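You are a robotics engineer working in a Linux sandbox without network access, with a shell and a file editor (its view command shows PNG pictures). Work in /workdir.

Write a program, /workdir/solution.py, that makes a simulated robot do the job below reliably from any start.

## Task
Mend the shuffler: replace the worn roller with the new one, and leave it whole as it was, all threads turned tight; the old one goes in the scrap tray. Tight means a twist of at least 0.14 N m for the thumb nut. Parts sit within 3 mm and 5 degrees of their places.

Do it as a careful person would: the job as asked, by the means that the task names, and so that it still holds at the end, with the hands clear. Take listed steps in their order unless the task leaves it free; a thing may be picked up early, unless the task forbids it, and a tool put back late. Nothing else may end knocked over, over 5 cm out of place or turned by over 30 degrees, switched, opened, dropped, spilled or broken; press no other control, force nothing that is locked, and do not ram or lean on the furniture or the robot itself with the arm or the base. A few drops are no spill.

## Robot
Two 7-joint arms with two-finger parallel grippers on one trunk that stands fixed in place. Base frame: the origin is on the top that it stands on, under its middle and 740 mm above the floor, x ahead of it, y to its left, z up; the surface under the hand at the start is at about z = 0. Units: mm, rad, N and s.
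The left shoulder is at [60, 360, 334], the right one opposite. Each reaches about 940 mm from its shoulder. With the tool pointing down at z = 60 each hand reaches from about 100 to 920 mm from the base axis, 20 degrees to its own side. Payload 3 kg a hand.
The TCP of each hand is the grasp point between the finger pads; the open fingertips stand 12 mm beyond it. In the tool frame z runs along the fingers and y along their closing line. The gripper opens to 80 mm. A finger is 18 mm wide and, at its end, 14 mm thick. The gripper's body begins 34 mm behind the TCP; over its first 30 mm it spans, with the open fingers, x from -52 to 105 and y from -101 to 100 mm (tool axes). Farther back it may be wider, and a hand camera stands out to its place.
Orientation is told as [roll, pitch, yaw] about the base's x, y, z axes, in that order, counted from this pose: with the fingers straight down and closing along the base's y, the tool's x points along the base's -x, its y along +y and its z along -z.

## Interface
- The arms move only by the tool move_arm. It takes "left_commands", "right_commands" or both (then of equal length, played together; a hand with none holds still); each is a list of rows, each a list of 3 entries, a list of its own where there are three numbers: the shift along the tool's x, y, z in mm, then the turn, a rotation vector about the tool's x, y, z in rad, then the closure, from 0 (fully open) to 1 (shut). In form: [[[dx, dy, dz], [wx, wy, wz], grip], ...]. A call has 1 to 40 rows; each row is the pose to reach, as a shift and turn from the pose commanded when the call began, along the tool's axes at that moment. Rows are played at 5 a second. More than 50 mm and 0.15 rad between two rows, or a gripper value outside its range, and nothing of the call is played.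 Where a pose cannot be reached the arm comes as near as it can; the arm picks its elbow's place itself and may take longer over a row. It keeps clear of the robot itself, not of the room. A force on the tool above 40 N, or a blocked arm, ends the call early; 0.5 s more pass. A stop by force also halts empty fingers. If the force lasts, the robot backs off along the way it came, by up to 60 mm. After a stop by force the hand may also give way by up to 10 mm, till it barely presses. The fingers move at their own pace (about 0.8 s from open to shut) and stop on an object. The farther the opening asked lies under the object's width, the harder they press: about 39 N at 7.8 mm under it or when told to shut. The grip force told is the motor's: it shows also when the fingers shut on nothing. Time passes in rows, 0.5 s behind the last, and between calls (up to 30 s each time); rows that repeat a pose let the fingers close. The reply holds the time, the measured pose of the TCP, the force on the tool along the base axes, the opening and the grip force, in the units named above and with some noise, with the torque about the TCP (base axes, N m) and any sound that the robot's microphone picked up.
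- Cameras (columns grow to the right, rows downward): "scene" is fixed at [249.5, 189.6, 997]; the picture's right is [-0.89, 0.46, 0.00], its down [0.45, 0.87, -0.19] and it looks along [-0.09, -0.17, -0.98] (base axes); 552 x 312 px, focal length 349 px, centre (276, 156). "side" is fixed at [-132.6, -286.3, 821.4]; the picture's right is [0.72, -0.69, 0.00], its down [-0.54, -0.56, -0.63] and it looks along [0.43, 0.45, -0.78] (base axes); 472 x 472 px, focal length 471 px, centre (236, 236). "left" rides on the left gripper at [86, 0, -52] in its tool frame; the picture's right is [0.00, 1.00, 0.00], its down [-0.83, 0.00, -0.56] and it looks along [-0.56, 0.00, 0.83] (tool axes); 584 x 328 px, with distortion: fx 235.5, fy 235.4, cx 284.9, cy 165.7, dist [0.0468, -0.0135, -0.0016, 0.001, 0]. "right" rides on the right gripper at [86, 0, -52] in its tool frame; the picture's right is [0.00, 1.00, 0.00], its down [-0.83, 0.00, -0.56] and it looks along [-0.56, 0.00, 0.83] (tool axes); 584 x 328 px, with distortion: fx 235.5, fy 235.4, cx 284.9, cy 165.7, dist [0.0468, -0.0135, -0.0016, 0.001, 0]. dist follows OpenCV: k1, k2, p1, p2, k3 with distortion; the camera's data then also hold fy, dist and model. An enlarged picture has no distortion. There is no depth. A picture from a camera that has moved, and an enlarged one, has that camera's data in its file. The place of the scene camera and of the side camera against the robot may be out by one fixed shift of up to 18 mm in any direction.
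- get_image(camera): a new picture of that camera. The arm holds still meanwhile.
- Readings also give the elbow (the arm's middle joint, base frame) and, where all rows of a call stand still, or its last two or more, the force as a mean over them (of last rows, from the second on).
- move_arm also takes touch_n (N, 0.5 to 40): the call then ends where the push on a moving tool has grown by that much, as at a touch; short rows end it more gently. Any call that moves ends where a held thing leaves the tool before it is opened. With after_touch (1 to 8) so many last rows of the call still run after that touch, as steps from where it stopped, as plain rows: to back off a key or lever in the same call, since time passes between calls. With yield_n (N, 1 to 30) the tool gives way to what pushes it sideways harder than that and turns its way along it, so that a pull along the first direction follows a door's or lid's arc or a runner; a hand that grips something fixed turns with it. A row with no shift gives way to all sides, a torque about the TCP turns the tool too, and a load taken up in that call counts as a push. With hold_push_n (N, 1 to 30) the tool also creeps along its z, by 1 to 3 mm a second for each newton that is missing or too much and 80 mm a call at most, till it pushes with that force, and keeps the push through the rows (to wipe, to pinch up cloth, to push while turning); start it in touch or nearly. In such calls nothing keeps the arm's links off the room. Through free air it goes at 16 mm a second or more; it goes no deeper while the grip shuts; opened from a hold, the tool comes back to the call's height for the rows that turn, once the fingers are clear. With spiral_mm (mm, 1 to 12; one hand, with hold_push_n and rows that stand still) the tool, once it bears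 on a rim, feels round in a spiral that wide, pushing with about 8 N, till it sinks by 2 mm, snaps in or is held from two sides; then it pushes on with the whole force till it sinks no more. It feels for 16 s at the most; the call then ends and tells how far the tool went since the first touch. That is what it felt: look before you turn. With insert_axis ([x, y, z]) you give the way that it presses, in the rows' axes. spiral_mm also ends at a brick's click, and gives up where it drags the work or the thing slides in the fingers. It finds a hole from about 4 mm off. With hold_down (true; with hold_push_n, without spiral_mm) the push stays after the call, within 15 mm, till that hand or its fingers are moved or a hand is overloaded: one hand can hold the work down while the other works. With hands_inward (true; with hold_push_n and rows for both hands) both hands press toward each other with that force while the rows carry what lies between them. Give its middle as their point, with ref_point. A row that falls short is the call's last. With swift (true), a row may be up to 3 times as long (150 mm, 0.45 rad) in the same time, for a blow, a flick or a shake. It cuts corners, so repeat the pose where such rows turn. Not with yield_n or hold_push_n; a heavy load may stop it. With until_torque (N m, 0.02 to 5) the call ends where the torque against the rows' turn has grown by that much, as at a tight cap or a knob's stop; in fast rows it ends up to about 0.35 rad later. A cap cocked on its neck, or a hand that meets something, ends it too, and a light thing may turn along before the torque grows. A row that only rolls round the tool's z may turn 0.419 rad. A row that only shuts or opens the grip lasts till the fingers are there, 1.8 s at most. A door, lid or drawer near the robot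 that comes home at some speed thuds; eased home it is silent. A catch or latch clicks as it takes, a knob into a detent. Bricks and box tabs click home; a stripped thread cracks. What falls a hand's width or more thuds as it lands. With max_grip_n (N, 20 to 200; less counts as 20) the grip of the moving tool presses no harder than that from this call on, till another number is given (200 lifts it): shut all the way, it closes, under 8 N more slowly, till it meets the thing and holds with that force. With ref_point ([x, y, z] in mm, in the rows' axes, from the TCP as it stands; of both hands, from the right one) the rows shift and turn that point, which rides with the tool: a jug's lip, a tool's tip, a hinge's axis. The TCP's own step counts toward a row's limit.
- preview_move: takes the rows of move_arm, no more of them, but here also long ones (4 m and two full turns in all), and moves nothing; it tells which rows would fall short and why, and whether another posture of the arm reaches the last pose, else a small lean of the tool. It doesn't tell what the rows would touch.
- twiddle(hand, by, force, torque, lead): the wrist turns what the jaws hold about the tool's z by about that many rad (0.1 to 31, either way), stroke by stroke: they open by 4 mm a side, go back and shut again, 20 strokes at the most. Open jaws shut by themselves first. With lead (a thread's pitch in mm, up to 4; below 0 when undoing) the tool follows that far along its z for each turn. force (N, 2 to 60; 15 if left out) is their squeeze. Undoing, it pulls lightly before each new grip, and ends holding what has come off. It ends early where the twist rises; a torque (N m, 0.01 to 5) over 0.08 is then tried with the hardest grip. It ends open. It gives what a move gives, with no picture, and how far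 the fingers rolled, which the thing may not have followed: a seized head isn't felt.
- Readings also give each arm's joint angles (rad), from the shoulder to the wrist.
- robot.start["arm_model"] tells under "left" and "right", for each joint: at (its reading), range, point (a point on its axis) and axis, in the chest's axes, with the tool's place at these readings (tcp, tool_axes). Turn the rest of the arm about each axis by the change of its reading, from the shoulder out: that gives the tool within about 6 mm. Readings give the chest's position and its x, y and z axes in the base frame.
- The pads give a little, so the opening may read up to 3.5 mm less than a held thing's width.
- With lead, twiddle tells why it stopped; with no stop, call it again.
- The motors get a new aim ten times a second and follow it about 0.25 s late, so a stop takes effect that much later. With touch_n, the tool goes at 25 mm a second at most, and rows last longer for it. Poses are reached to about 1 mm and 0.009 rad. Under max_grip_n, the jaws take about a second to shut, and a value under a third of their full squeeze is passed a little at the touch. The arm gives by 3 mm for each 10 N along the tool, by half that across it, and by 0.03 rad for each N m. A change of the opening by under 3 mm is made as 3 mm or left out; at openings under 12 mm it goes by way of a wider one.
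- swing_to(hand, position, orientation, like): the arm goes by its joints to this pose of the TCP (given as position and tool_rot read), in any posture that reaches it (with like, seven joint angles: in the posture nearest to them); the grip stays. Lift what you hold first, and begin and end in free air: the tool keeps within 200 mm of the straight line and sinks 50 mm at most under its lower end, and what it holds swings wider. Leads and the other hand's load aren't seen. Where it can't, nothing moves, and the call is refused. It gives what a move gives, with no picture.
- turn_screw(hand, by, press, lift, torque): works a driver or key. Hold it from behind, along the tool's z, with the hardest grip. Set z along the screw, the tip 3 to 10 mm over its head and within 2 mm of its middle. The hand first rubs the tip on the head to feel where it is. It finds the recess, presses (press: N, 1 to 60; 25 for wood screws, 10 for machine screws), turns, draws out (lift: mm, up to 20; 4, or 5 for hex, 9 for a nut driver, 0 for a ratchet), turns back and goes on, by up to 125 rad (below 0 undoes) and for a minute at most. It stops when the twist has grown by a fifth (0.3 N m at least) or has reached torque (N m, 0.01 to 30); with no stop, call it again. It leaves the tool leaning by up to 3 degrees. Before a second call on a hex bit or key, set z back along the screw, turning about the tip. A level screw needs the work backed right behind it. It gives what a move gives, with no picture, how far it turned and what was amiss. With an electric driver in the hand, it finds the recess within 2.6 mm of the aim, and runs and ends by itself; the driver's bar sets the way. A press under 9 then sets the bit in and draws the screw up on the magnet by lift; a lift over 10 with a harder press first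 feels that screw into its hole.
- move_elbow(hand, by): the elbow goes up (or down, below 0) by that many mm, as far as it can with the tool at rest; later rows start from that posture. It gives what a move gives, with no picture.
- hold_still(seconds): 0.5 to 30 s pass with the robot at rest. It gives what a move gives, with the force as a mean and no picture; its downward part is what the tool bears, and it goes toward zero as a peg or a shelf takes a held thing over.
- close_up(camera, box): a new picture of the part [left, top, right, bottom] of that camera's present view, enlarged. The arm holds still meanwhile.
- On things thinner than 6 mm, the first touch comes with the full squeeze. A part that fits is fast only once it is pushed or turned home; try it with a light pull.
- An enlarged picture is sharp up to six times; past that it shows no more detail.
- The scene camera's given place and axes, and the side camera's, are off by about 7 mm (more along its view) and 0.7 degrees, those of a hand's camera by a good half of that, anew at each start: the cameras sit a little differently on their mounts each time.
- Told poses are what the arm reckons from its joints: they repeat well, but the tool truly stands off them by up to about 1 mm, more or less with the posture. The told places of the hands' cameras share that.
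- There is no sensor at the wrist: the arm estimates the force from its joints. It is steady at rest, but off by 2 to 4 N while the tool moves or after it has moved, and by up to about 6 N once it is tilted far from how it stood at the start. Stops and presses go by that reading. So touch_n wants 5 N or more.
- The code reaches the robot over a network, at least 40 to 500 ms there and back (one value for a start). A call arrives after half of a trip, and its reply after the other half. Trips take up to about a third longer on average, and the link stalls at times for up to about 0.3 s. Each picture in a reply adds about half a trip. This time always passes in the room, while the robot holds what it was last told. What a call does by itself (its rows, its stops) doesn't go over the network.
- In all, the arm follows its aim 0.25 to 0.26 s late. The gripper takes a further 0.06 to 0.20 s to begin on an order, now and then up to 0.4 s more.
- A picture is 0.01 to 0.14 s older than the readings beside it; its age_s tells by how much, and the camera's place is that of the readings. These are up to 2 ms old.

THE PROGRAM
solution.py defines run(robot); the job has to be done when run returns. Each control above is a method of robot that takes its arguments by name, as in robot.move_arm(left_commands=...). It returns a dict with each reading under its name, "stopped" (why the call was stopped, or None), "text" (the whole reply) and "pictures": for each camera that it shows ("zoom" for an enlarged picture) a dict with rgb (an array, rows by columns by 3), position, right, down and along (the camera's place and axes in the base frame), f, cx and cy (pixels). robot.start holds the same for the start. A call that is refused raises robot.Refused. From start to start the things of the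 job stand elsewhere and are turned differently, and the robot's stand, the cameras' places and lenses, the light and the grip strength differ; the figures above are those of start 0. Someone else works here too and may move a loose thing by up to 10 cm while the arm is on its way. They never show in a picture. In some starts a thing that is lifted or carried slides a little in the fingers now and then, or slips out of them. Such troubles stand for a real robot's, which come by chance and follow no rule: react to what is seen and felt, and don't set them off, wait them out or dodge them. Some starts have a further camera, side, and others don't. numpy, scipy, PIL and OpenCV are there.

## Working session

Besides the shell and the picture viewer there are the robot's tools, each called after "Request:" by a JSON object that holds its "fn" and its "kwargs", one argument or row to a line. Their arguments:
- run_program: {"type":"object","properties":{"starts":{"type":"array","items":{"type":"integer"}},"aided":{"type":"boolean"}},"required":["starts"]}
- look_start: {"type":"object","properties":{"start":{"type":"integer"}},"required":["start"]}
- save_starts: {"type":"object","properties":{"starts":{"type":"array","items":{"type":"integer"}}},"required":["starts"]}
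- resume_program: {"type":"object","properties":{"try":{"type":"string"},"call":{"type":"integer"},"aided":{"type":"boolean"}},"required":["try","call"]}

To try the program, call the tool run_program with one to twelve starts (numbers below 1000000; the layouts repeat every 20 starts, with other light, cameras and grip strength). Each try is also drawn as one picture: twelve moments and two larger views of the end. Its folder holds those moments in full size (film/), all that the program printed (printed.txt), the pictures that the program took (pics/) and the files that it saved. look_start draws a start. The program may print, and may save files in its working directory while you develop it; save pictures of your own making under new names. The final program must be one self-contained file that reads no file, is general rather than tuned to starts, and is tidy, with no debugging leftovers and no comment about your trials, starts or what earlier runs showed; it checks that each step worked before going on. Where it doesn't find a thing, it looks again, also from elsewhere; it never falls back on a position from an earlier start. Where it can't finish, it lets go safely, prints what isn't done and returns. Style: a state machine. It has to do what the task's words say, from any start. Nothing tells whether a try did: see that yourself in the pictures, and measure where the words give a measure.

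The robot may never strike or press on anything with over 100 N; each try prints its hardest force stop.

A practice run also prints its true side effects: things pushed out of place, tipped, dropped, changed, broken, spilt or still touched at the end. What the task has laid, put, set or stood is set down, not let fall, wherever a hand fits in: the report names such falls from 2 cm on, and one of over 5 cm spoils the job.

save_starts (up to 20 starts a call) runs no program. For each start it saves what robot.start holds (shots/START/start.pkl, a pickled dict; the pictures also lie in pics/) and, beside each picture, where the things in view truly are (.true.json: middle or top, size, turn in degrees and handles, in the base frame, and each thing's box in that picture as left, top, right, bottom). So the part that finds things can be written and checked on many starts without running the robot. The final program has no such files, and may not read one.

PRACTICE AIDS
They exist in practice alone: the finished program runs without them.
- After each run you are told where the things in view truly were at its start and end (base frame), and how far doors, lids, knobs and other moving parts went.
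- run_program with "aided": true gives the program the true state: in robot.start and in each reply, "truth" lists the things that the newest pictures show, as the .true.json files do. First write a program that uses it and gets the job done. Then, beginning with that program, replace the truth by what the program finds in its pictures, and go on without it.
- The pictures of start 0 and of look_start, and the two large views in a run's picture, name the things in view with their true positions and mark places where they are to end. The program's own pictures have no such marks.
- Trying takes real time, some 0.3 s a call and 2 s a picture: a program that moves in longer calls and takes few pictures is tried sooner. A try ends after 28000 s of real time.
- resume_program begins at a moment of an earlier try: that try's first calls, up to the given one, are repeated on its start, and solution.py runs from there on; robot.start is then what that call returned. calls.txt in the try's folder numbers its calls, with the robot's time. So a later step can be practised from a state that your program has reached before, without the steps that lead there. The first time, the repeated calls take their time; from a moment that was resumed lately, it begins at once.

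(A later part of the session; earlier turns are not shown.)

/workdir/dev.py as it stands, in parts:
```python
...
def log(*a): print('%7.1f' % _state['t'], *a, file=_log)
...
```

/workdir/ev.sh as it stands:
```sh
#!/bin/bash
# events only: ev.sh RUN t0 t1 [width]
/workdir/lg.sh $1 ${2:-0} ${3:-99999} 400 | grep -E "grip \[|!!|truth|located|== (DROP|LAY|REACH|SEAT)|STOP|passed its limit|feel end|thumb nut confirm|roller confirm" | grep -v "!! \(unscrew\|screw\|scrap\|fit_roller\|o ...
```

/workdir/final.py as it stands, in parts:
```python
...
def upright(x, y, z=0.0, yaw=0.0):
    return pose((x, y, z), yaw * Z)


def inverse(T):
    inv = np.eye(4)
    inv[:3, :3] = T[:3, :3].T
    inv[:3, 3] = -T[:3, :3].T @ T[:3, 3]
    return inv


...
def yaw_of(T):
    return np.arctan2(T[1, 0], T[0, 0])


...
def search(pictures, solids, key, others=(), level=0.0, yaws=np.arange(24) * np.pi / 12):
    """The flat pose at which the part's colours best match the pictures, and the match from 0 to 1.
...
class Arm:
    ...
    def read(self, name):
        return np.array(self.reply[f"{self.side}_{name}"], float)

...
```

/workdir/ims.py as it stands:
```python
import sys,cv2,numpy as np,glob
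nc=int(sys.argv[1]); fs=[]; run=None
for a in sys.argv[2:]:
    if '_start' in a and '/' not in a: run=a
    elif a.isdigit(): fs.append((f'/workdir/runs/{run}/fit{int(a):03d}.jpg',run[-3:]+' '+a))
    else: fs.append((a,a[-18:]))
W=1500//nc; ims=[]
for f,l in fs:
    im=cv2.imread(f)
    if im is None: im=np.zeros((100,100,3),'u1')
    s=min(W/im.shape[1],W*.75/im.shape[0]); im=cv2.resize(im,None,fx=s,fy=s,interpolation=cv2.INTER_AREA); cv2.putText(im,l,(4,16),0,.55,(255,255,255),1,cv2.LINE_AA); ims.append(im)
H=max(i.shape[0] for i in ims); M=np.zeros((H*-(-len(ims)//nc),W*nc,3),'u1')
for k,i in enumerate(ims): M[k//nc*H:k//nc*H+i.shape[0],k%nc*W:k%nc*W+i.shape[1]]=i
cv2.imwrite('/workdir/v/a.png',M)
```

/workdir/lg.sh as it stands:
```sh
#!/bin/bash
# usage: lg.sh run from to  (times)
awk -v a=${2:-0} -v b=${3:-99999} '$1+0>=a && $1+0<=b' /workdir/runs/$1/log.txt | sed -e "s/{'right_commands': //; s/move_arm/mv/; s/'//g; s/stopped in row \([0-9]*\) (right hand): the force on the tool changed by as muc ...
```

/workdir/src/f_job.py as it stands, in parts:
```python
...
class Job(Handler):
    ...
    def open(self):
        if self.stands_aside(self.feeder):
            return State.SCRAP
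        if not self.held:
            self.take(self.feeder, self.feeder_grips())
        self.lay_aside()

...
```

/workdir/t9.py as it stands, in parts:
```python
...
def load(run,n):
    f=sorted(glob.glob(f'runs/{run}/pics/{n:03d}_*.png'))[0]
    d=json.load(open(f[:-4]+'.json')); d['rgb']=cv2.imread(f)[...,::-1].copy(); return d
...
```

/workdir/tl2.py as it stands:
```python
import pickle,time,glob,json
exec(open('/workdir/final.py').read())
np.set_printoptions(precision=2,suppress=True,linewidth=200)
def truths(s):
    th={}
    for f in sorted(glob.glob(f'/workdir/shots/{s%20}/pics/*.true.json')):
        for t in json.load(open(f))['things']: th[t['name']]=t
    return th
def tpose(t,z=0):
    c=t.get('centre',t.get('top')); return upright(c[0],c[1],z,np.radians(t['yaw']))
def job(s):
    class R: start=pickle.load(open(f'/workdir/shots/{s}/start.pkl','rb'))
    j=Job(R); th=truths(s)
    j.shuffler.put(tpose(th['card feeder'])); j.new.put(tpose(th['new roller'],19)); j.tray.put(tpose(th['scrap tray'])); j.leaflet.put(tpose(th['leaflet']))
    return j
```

```bash
cd /workdir; ./lg.sh 021_start200005 562 620 170 | grep -v "feel from"; python3 ims.py 3 021_start200005 241 $(grep -E "^ *(57[5-9]|61[0-6])\.. +fit" runs/021_start200005/log.txt | awk '{print substr($2,4)}')
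```

```text
 571.6 #251 mv 22} -> [301.6, 15.8, 118.3] [-0.246, -0.1, 2.089] F [1.1, -0.7, -1.8] w 37.0 0.0 el [139, -269, 637] 
 575.9 #252 mv 18} -> [292.1, 19.9, 70.1] [-0.395, -0.148, -2.59] F [1.8, -1.0, -1.1] w 37.0 0.0 el [315, -378, 537] 
 577.1 #253 mv 2} -> [292.1, 19.9, 70.1] [-0.395, -0.148, -2.59] F [1.7, -0.9, -1.2] w 41.9 0.2 el [315, -378, 537] 
 578.1 fit247 thumb nut confirm pics 1 share 0.00 [265. 38. 22.2 75.7 0. 61.6] d [0. 0. 0. 0. 0. 0.] 0.0s
 578.1 !! reach_round Retry(the thumb nut is not where it was)
 578.1 == RECOVER
 579.4 #256 mv 2} -> [292.0, 19.9, 100.0] [-0.395, -0.148, -2.592] F [0.9, -1.3, -1.3] w 41.9 0.1 el [301, -395, 551] 
 580.4 #257 mv 2} -> [292.0, 20.0, 100.0] [-0.395, -0.148, -2.592] F [0.9, -1.2, -1.1] w 39.0 0.0 el [301, -395, 551] 
 581.5 fit248 shuffler confirm pics 1 share 0.56 [ 287. 159.7 -0.7 0. -0.1 -115.4] d [-0.46 -0.06 -0.72 0.03 -0.06 0.08] 0.1s
 581.5 fit249 shuffler confirm pics 1 share 0.56 [ 288. 159.3 -0.5 0. -0. -115.6] d [-0.48 1.08 -0.45 0.02 -0.04 -0.11] 0.1s
 581.5 fit250 shuffler confirm pics 1 share 0.55 [ 287.8 159.3 -0.6 0. -0. -115.6] d [-0.47 0.87 -0.56 0.01 -0.05 -0.08] 0.2s
 581.5 == DROP TEST round 0
 581.5 == REACH_ROUND thumb nut
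 584.9 #260 move_elbow {hand: right, by: 300} -> [292.1, 20.1, 100.3] [-0.395, -0.148, -2.59] F [-0.4, -1.1, -0.9] w 39.0 0.0 el [173, -270, 626] 
 587.6 #262 mv 10} -> [253.6, -3.8, 118.6] [-0.004, 0.0, -2.199] F [0.6, -0.6, -3.2] w 39.0 0.0 el [110, -282, 647] 
 588.7 fit251 thumb nut confirm pics 1 share 0.97 [264.6 37.6 22.4 75.6 0.1 62. ] d [-0.56 0.14 -0.14 -0.1 0.44 -0. ] 0.0s
 593.7 #266 mv 20} -> [287.9, 0.7, 118.6] [-0.005, 0.005, 1.45] F [-0.4, -0.6, -2.8] w 39.0 0.2 el [126, -275, 642] 
 597.7 #267 mv 17} -> [312.9, 4.9, 118.2] [-0.003, 0.004, -0.623] F [0.3, -1.1, -1.0] w 39.0 0.1 el [135, -267, 638] 
 598.8 fit252 thumb nut confirm pics 1 share 0.72 [264.7 37.6 22.1 75.8 0.1 62.1] d [-0.51 -0.1 -0.15 0.05 0.54 0. ] 0.0s
 600.1 #270 mv 2} -> [312.8, 4.9, 118.2] [-0.004, 0.004, -0.621] F [0.3, -1.1, -0.8] w 39.0 0.0 el [135, -267, 638] 
 611.6 #272 mv 19} -> [294.2, 21.2, 69.6] [0.405, 0.199, 0.547] F [0.7, -1.4, -1.3] w 39.0 0.2 el [196, -249, 609] 
 612.7 fit253 thumb nut confirm pics 1 share 0.86 [264.9 37.7 22.1 75.2 0.1 62.1] d [-0.37 -0.18 -0.04 -0.5 0.49 0. ] 0.0s
 613.7 #275 mv 1} -> [292.6, 23.5, 58.5] [0.393, 0.196, 0.553] F [7.0, -5.5, 3.3] w 39.5 2.4 el [203, -242, 603] 
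 614.8 #276 mv 5, touch_n: 7.0} -> [290.9, 23.6, 57.3] [0.391, 0.192, 0.553] F [1.2, -1.3, -0.9] w 39.0 0.0 el [202, -242, 603] >> TOUCH 
 616.0 #277 mv 5, touch_n: 7.0} -> [290.2, 24.2, 56.9] [0.4, 0.195, 0.552] F [1.7, -1.6, -1.6] w 39.0 0.3 el [204, -242, 602] >> TOUCH 
 617.1 #278 mv 5, touch_n: 7.0} -> [289.6, 24.6, 56.4] [0.395, 0.195, 0.552] F [2.5, -0.7, -0.4] w 39.0 0.1 el [204, -242, 602] >> TOUCH 
 617.1 feel end err [ 8.43 -4.62 17.88 -0.01 -0.01 0. ]
 618.2 #279 mv 2} -> [304.1, 14.2, 96.7] [0.398, 0.201, 0.55] F [1.1, -1.0, -1.5] w 39.0 0.0 el [176, -263, 623] 
 618.2 !! reach_round Retry(the fingers met something at the thumb nut)
 618.2 == RECOVER
 619.2 #280 mv 2} -> [305.2, 13.6, 127.1] [0.398, 0.201, 0.55] F [0.0, -1.6, -0.2] w 39.0 0.1 el [153, -275, 635] 
```

View /workdir/v/a.png

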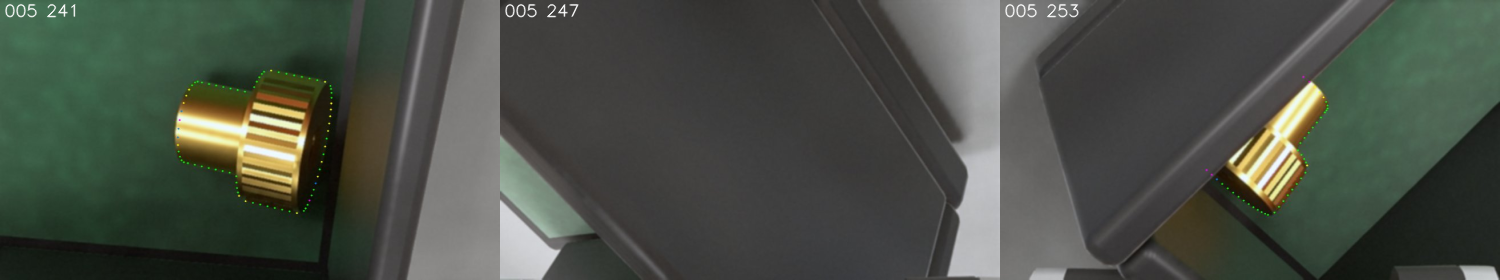

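```bash
cd /workdir; ./ev.sh 021_start200010 270 420 | grep -v confirm | head; ./lg.sh 021_start200010 335 365 | head -12; echo; ./ev.sh 021_start200037 270 900 | grep -v confirm | head -32
```

```text
 299.5 located thumb nut [293.5 -12. 17.7 5.4 -0. -98.7] None centre [292.4 -11.8 29.6] tilt 5
 299.5 == DROP TEST round 0
 299.5 == REACH_ROUND thumb nut
 310.4 !! reach_round NoWay(there is no clear way there)
 321.2 == DROP TEST round 0
 321.2 == REACH_ROUND thumb nut
 337.1 !! reach_round NoWay(there is no clear way there)
 347.7 == DROP TEST round 0
 347.7 == REACH_ROUND thumb nut
 358.4 !! reach_round NoWay(there is no clear way there)
 335.7 fit031 thumb nut confirm pics 1 share 0.97 [293.7 -11.7 17.2 5. -0.2 -98.7] d [-0.28 0.1 -0.56 -0.43 -0.23 -0. ] 0.0s
 337.1 #114 mv 2} -> [255.5, -36.2, 124.4] [0.005, 0.002, -2.54] F [-1.1, -0.3, -0.1] w 37.0 0.1 el [75, -292, 652] 
 337.1 !! reach_round NoWay(there is no clear way there)
 337.1 == RECOVER
 345.4 #115 mv 2} -> [254.7, -36.9, 129.8] [0.005, 0.002, -2.54] F [-1.4, 0.2, -1.0] w 37.0 0.1 el [62, -293, 654] 
 346.5 #116 mv 2} -> [254.7, -36.8, 129.8] [0.005, 0.002, -2.54] F [-1.3, 0.1, -1.0] w 40.0 0.0 el [63, -293, 654] 
 347.7 fit032 shuffler confirm pics 1 share 0.61 [223.4 85.3 0.9 0. -0. -68.5] d [-0.1 0.2 0.92 0.05 -0. -0.06] 0.1s
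 347.7 fit033 shuffler confirm pics 1 share 0.86 [221.4 86. -0.4 0. 0. -68.2] d [-1.43 -1.37 -0.38 0.03 0.05 0.23] 0.1s
 347.7 == DROP TEST round 0
 347.7 == REACH_ROUND thumb nut
 350.6 #120 mv 6} -> [248.5, -20.1, 124.0] [0.002, 0.002, -2.929] F [-0.8, -0.9, 1.1] w 40.0 0.1 el [82, -288, 651] 
 351.8 fit034 thumb nut confirm pics 1 share 0.96 [293.8 -11.7 16.9 4.8 -0.4 -98.7] d [-0.27 0.11 -0.81 -0.58 -0.4 0. ] 0.0s

 275.1 truth thumb nut [337, 136, 145] -71/0; worn roller [283, 103, 69] -82/11
 275.1 == LAY
 288.4 !! INJECTED DROP at [352.6, 54.8, 113.4] row 16
 288.4 !! lay Retry(the thumb nut slipped out of the fingers)
 293.2 truth thumb nut [336, 108, 67] 172/180
 350.6 located thumb nut [ 336.1 108.2 78.8 -179.7 0. -48. ] None centre [336.1 108.2 66.9] tilt 179
 350.6 == DROP TEST round 0
 350.6 == REACH_ROUND thumb nut
 400.8 feel end err [-0.35 0.45 0.02 -0. 0. 0. ]
 400.8 grip [ -5.2 6.6 -4.2 -180. -12.6 -145.1] 42 [-0.32 -0.23 0. ]
 418.6 truth card feeder [283, 126, 90] -82/0; thumb nut [225, 118, 91] -82/0; thumb nut [334, 108, 67] -173/180; worn roller [286, 101, 69] -82/11
 418.6 == DROP TEST round 0
 418.6 == REACH_ROUND thumb nut
 459.8 feel end err [ 0.08 -0.85 -0.03 -0. 0. 0. ]
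 459.8 grip [ -4.6 6.8 -4.2 180. 18.4 -142. ] 42 [-0.3 -0.24 0. ]
 477.2 truth card feeder [286, 127, 90] -83/0; thumb nut [227, 121, 91] -84/0; thumb nut [336, 108, 67] -174/180; worn roller [288, 102, 69] -84/11
 477.2 == DROP TEST round 0
 477.2 == REACH_ROUND thumb nut
 520.1 feel end err [ 0.94 -0.23 0.97 -0. -0. -0. ]
 520.1 grip [ -5.3 5.6 -4.3 -180. 27.4 -130.3] 42 [-0.23 -0.28 0. ]
 534.6 truth card feeder [268, 130, 90] -83/0; thumb nut [209, 124, 91] -83/0; thumb nut [330, 119, 67] -162/180; worn roller [270, 106, 69] -83/11
 534.6 == DROP TEST round 0
 534.6 == REACH_ROUND thumb nut
 541.6 !! reach_round Retry(the thumb nut does not lie as it did)
 584.6 located thumb nut [ 329.8 118.9 78.3 -178.9 0. -21.4] None centre [329.9 119.2 66.4] tilt 178
 584.6 == DROP TEST round 0
 584.6 == REACH_ROUND thumb nut
 602.2 !! reach_round NoWay(there is no clear way there)
 622.2 == DROP TEST round 0
 622.2 == REACH_ROUND thumb nut
 637.4 !! reach_round NoWay(there is no clear way there)
 657.2 == DROP TEST round 0
```

```bash
cd /workdir; ./ev.sh 021_start200018 270 1056 | grep -v "confirm\|feel end" | head -50;  ./lg.sh 021_start200018 0 1056 200| grep -B2 -E "\([0-9]{2,} previews" | head -24
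```

```text
 312.2 located thumb nut [422.9 -16.6 6.6 75.4 0. 98.9] None centre [434.3 -14.9 9.6] tilt 75
 312.2 == DROP TEST round 0
 312.2 == REACH_ROUND thumb nut
 334.5 !! reach_round Retry(the fingers met something at the thumb nut)
 337.5 truth leaflet [588, 96, 133] -105/0
 337.5 == DROP TEST round 0
 337.5 == REACH_ROUND thumb nut
 357.2 grip [ -0. 9.5 19.3 -180. 64.5 -90. ] 38 [ 0. -0. 0.]
 361.3 == LAY
 362.7 truth thumb nut [435, -15, 53] -170/74; leaflet [589, 96, 133] -105/0
 367.9 truth thumb nut [451, -242, 57] 174/79
 378.7 truth thumb nut [452, -242, 10] 174/74
 383.6 located thumb nut [ 439.9 -240.5 6.7 75.3 0. 84.9] None centre [ 451.4 -241.5 9.8] tilt 75
 414.1 == DROP TEST round 0
 414.1 == REACH_ROUND thumb nut
 448.4 !! reach_round NoWay(there is no clear way there)
 472.0 == DROP TEST round 0
 472.0 == REACH_ROUND thumb nut
 508.8 !! reach_round NoWay(there is no clear way there)
 533.4 == DROP TEST round 0
 533.4 == REACH_ROUND thumb nut
 557.5 !! reach_round NoWay(there is no clear way there)
 583.2 == DROP TEST round 0
 583.2 == REACH_ROUND thumb nut
 616.5 grip [-0. 1.9 18.6 0. 75.3 90. ] 38 [ 0. -0. 0.]
 620.8 == LAY
 622.1 truth thumb nut [451, -241, 54] 174/74
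 627.6 truth thumb nut [398, -153, 58] 73/78
 637.5 truth thumb nut [397, -152, 11] 77/90
 637.5 located thumb nut [ 399.8 -140.4 10.3 91.9 -0. -13.4] None centre [ 397.1 -152. 9.9] tilt 91
 664.3 == DROP TEST round 0
 664.3 == REACH_ROUND thumb nut
 712.4 grip [ 0. 6. 18.2 -0. 83.3 90. ] 38 [-0. -0. 0.]
 716.7 == LAY
 718.0 truth thumb nut [397, -152, 55] 153/90
 720.9 truth thumb nut [397, -152, 57] 80/80
 733.2 truth thumb nut [398, -151, 10] 77/74
 753.4 located thumb nut [ 400.5 -139.8 6.3 73.8 -0. -12.9] None centre [ 398. -151. 9.6] tilt 73
 757.3 == DROP TEST round 0
 757.3 == REACH_ROUND thumb nut
 793.7 grip [ 0. 3.5 19.9 -0. 52.1 90. ] 38 [-0. -0. 0.]
 798.0 == LAY
 799.3 truth thumb nut [397, -151, 55] 78/75
 808.6 truth thumb nut [439, -179, 58] 159/4
 820.4 truth thumb nut [440, -179, 12] 159/0
 820.4 == DROP TEST round 0
 831.0 == REACH_ROUND thumb nut
 856.0 grip [ 0. 0. 23.8 0. -0. 0. ] 38 [0. 0. 0.]
 860.0 == SEAT shuffler
 861.1 truth thumb nut [441, -179, 56] 159/0
 383.6 preview row 1, 2, 3, 4 (row 1: joint 5, 6 at its end (1 is at the shoulder); short by 4.0 mm and 0.017 rad; another posture of the arm reaches the la
 383.6 preview row 3, 4, 5, 6, 7, 8, 9, 10, 11, 12, 13, 14, 15, 16, 17 (row 3: joint 5, 6 at its end (1 is at the shoulder); short by 37.0 mm and 0.017 rad;
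   (200 previews)
--
 414.1 preview row 1, 2, 3, 4 (row 1: joint 5, 6 at its end (1 is at the shoulder); short by 118.0 mm and 0.017 rad; another posture of the arm reaches the 
 414.1 preview row 1, 2, 3, 4, 5, 6, 7 (row 1: joint 5, 6 at its end (1 is at the shoulder); short by 8.0 mm and 0.0 rad; another posture of the arm reaches
   (200 previews)
--
 414.1 preview row 1, 2, 3 (row 1: joint 5, 6 at its end (1 is at the shoulder); short by 10.0 mm and 0.017 rad; another posture of the arm reaches the last
 414.1 preview row 2, 3, 4, 5, 6, 7, 8, 9, 10 (row 2: joint 5, 6 at its end (1 is at the shoulder); short by 13.0 mm and 0.017 rad; another posture of the a
   (40 previews)
--
 448.4 preview row 2, 3, 4, 5 (row 2: joint 5, 6 at its end (1 is at the shoulder); short by 55.0 mm and 0.384 rad; another posture of the arm reaches the l
 448.4 preview row 3, 4, 5, 6, 7, 8, 9, 10, 11, 12, 13, 14 (row 3: joint 5, 6 at its end (1 is at the shoulder); short by 15.0 mm and 0.14 rad; another post
   (200 previews)
--
 472.0 preview row 1, 2, 3, 4 (row 1: joint 5, 6 at its end (1 is at the shoulder); short by 96.0 mm and 0.0 rad; another posture of the arm reaches the las
 472.0 preview row 1, 2, 3, 4, 5, 6 (row 1: joint 5, 6 at its end (1 is at the shoulder); short by 8.0 mm and 0.0 rad; another posture of the arm reaches th
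   (200 previews)
--
 497.2 preview row 3, 4 (row 3: joint 5, 6 at its end (1 is at the shoulder); short by 24.0 mm and 0.593 rad; another posture of the arm reaches the last po
 497.2 preview row 3, 4, 5, 6, 7, 8, 9, 10, 11, 12 (row 3: joint 5, 6 at its end (1 is at the shoulder); short by 6.0 mm and 0.14 rad; another posture of th
   (50 previews)
--
```

```bash
cd /workdir; ./lg.sh 021_start200018 357 420 170 | grep -E "#|preview" | head -20; python3 - <<'E'
import pickle,numpy as np,glob,re
s=pickle.load(open('/workdir/shots/18/start.pkl','rb')); print(np.round(s['arm_model']['right']['range'],2).tolist())
exec(open('/workdir/tl2.py').read())
errs=[]
for f in sorted(glob.glob('/workdir/runs/0[12][0-9]_start*/log.txt'))[-60:]:
    st=int(f.split('start')[1].split('/')[0]); t=truths(st)['leaflet']
    for l in open(f):
        m=re.search(r'fit\d+ \S+ survey pics \d share (\S+) \[(.*?)\]',l)
        if m:
            v=np.array(m.group(2).split(),float); T=tpose(t); U=upright(v[0],v[1],0,np.radians(v[5])); d=inverse(T)@U
            errs.append((st,d[0,3],d[1,3],np.degrees(yaw_of(d)),float(m.group(1)))); break
e=np.array(errs); print(len(e),e[:,1:].mean(0),e[:,1:].std(0),e[:,1:].min(0),e[:,1:].max(0))
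E
ls runs/021_start200018; head -c 600 runs/021_start200018/calls.txt | tail -3
```

```text
 357.2 #143 mv 4, touch_n: 7.0} -> [439.6, -14.6, 20.7] [0.0, 0.702, -2.984] F [-2.5, 0.8, 2.6] w 37.0 0.0 el [183, -157, 558] 
 358.4 #144 mv 2} -> [439.7, -14.6, 20.9] [0.003, 0.696, -2.983] F [-1.6, 1.1, 3.1] w 20.4 44.9 el [183, -155, 558] 
 360.2 #145 mv 6, touch_n: 9.0} -> [438.7, -14.1, 43.3] [0.002, 0.696, -2.983] F [-2.2, 1.7, 1.7] w 20.4 45.1 el [172, -166, 572] 
 361.3 #146 mv 3} -> [440.0, -14.8, 63.8] [0.003, 0.696, -2.983] F [-1.5, 1.5, 1.0] w 20.4 45.1 el [164, -178, 584] 
 366.8 #150 mv 15} -> [457.0, -243.1, 67.2] [0.002, 0.618, 3.027] F [-2.1, 1.6, 1.3] w 20.4 44.9 el [195, -266, 616] 
 369.0 #153 mv 2} -> [457.2, -242.0, 46.5] [0.002, 0.618, 3.028] F [-2.3, 1.6, 1.9] w 20.4 45.5 el [209, -250, 602] 
 371.7 #154 mv 11, touch_n: 5.0} -> [458.6, -242.6, 20.7] [0.002, 0.618, 3.027] F [-0.8, 1.5, 2.0] w 20.4 44.7 el [227, -238, 587] >> TOUCH 
 372.7 #155 mv 2, touch_n: 5.0} -> [458.6, -242.5, 20.7] [0.002, 0.618, 3.027] F [-1.5, 1.4, 2.0] w 20.4 44.8 el [227, -238, 587] >> TOUCH 
 373.9 #156 mv 2} -> [458.6, -242.6, 20.7] [0.002, 0.618, 3.037] F [-1.4, 1.6, 1.8] w 33.3 0.1 el [227, -239, 586] 
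 375.0 #157 mv 3} -> [432.2, -240.1, 57.1] [0.002, 0.618, 3.037] F [-1.7, 1.9, 1.3] w 33.3 0.0 el [191, -265, 618] 
 377.6 #159 mv 8} -> [448.1, -240.4, 87.1] [-0.002, 0.0, 3.033] F [-2.0, 1.0, 0.2] w 33.3 0.0 el [260, -266, 574] 
 382.6 #163 mv 15} -> [457.3, -233.1, 85.1] [-0.016, -0.002, 1.463] F [-0.2, 0.9, 1.1] w 33.3 0.1 el [264, -264, 570] 
 383.6 preview row 1, 2, 3, 4 (row 1: joint 5, 6 at its end (1 is at the shoulder); short by 4.0 mm and 0.017 rad; another posture of the arm reaches the la
 383.6 preview row 3, 4, 5, 6, 7, 8, 9, 10, 11, 12, 13, 14, 15, 16, 17 (row 3: joint 5, 6 at its end (1 is at the shoulder); short by 37.0 mm and 0.017 rad;
   (200 previews)
 411.9 #366 mv 2} -> [457.3, -233.1, 85.1] [-0.016, -0.002, 1.463] F [-0.2, 0.8, 1.0] w 33.3 0.1 el [264, -264, 570] 
 413.0 #367 mv 2} -> [457.3, -233.1, 85.1] [-0.016, -0.002, 1.463] F [-0.1, 0.8, 1.0] w 40.3 0.1 el [264, -264, 570] 
 414.1 preview row 1, 2, 3, 4 (row 1: joint 5, 6 at its end (1 is at the shoulder); short by 118.0 mm and 0.017 rad; another posture of the arm reaches the 
 414.1 preview row 1, 2, 3, 4, 5, 6, 7 (row 1: joint 5, 6 at its end (1 is at the shoulder); short by 8.0 mm and 0.0 rad; another posture of the arm reaches
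   (200 previews)
[[-2.86, 2.86], [-1.73, 1.73], [-2.86, 2.86], [0.1, 3.04], [-2.86, 2.86], [-0.58, 3.12], [-3.65, 2.08]]
44 [-0.35  0.38  0.2   0.91] [2.95 3.68 0.42 0.05] [-5.82 -7.75 -0.7   0.78] [7.84 6.66 1.8  0.98]
calls.txt
film
film.png
fit002.jpg
fit003.jpg
fit004.jpg
fit005.jpg
fit006.jpg
fit007.jpg
fit008.jpg
fit010.jpg
fit012.jpg
fit014.jpg
fit015.jpg
fit015.pkl
fit016.jpg
fit016.pkl
fit017.jpg
fit017.pkl
fit018.jpg
fit019.jpg
fit020.jpg
fit031.jpg
fit032.jpg
fit033.jpg
fit034.jpg
fit035.jpg
fit036.jpg
fit037.jpg
fit038.jpg
fit039.jpg
fit041.jpg
fit043.jpg
fit045.jpg
fit045.pkl
fit046.jpg
fit046.pkl
fit047.jpg
fit047.pkl
fit048.jpg
fit049.jpg
fit050.jpg
fit050.pkl
fit051.jpg
fit051.pkl
fit052.jpg
fit052.pkl
fit053.jpg
fit054.jpg
fit055.jpg
fit055.pkl
fit056.jpg
fit056.pkl
fit057.jpg
fit057.pkl
fit058.jpg
fit059.jpg
fit059.pkl
fit060.jpg
fit061.jpg
fit062.jpg
fit063.jpg
fit064.jpg
fit066.jpg
fit068.jpg
fit070.jpg
fit070.pkl
fit071.jpg
fit071.pkl
fit072.jpg
fit072.pkl
fit073.jpg
fit074.jpg
fit075.jpg
fit077.jpg
fit079.jpg
fit081.jpg
fit081.pkl
fit082.jpg
fit082.pkl
fit083.jpg
fit083.pkl
fit084.jpg
fit085.jpg
fit086.jpg
fit088.jpg
fit090.jpg
fit091.jpg
fit092.jpg
fit093.jpg
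fit094.jpg
fit094.pkl
fit095.jpg
fit096.jpg
fit098.jpg
fit099.jpg
fit100.jpg
fit101.jpg
fit103.jpg
fit106.jpg
fit107.jpg
fit107.pkl
fit108.jpg
fit108.pkl
fit109.jpg
fit109.pkl
fit110.jpg
fit111.jpg
fit112.jpg
fit116.jpg
fit117.jpg
fit119.jpg
fit120.jpg
fit121.jpg
fit122.jpg
fit123.jpg
fit124.jpg
fit126.jpg
fit129.jpg
fit130.jpg
fit131.jpg
fit132.jpg
fit133.jpg
fit134.jpg
fit137.jpg
fit138.jpg
fit140.jpg
fit141.jpg
fit142.jpg
fit143.jpg
fit144.jpg
fit145.jpg
fit147.jpg
fit150.jpg
fit151.jpg
fit151.pkl
fit152.jpg
fit152.pkl
fit153.jpg
fit154.jpg
fit155.jpg
log.txt
pics
printed.txt
solution.py
28 42.4 s hold_still
29 42.5 s close_up
30 42.9 s preview_move
```

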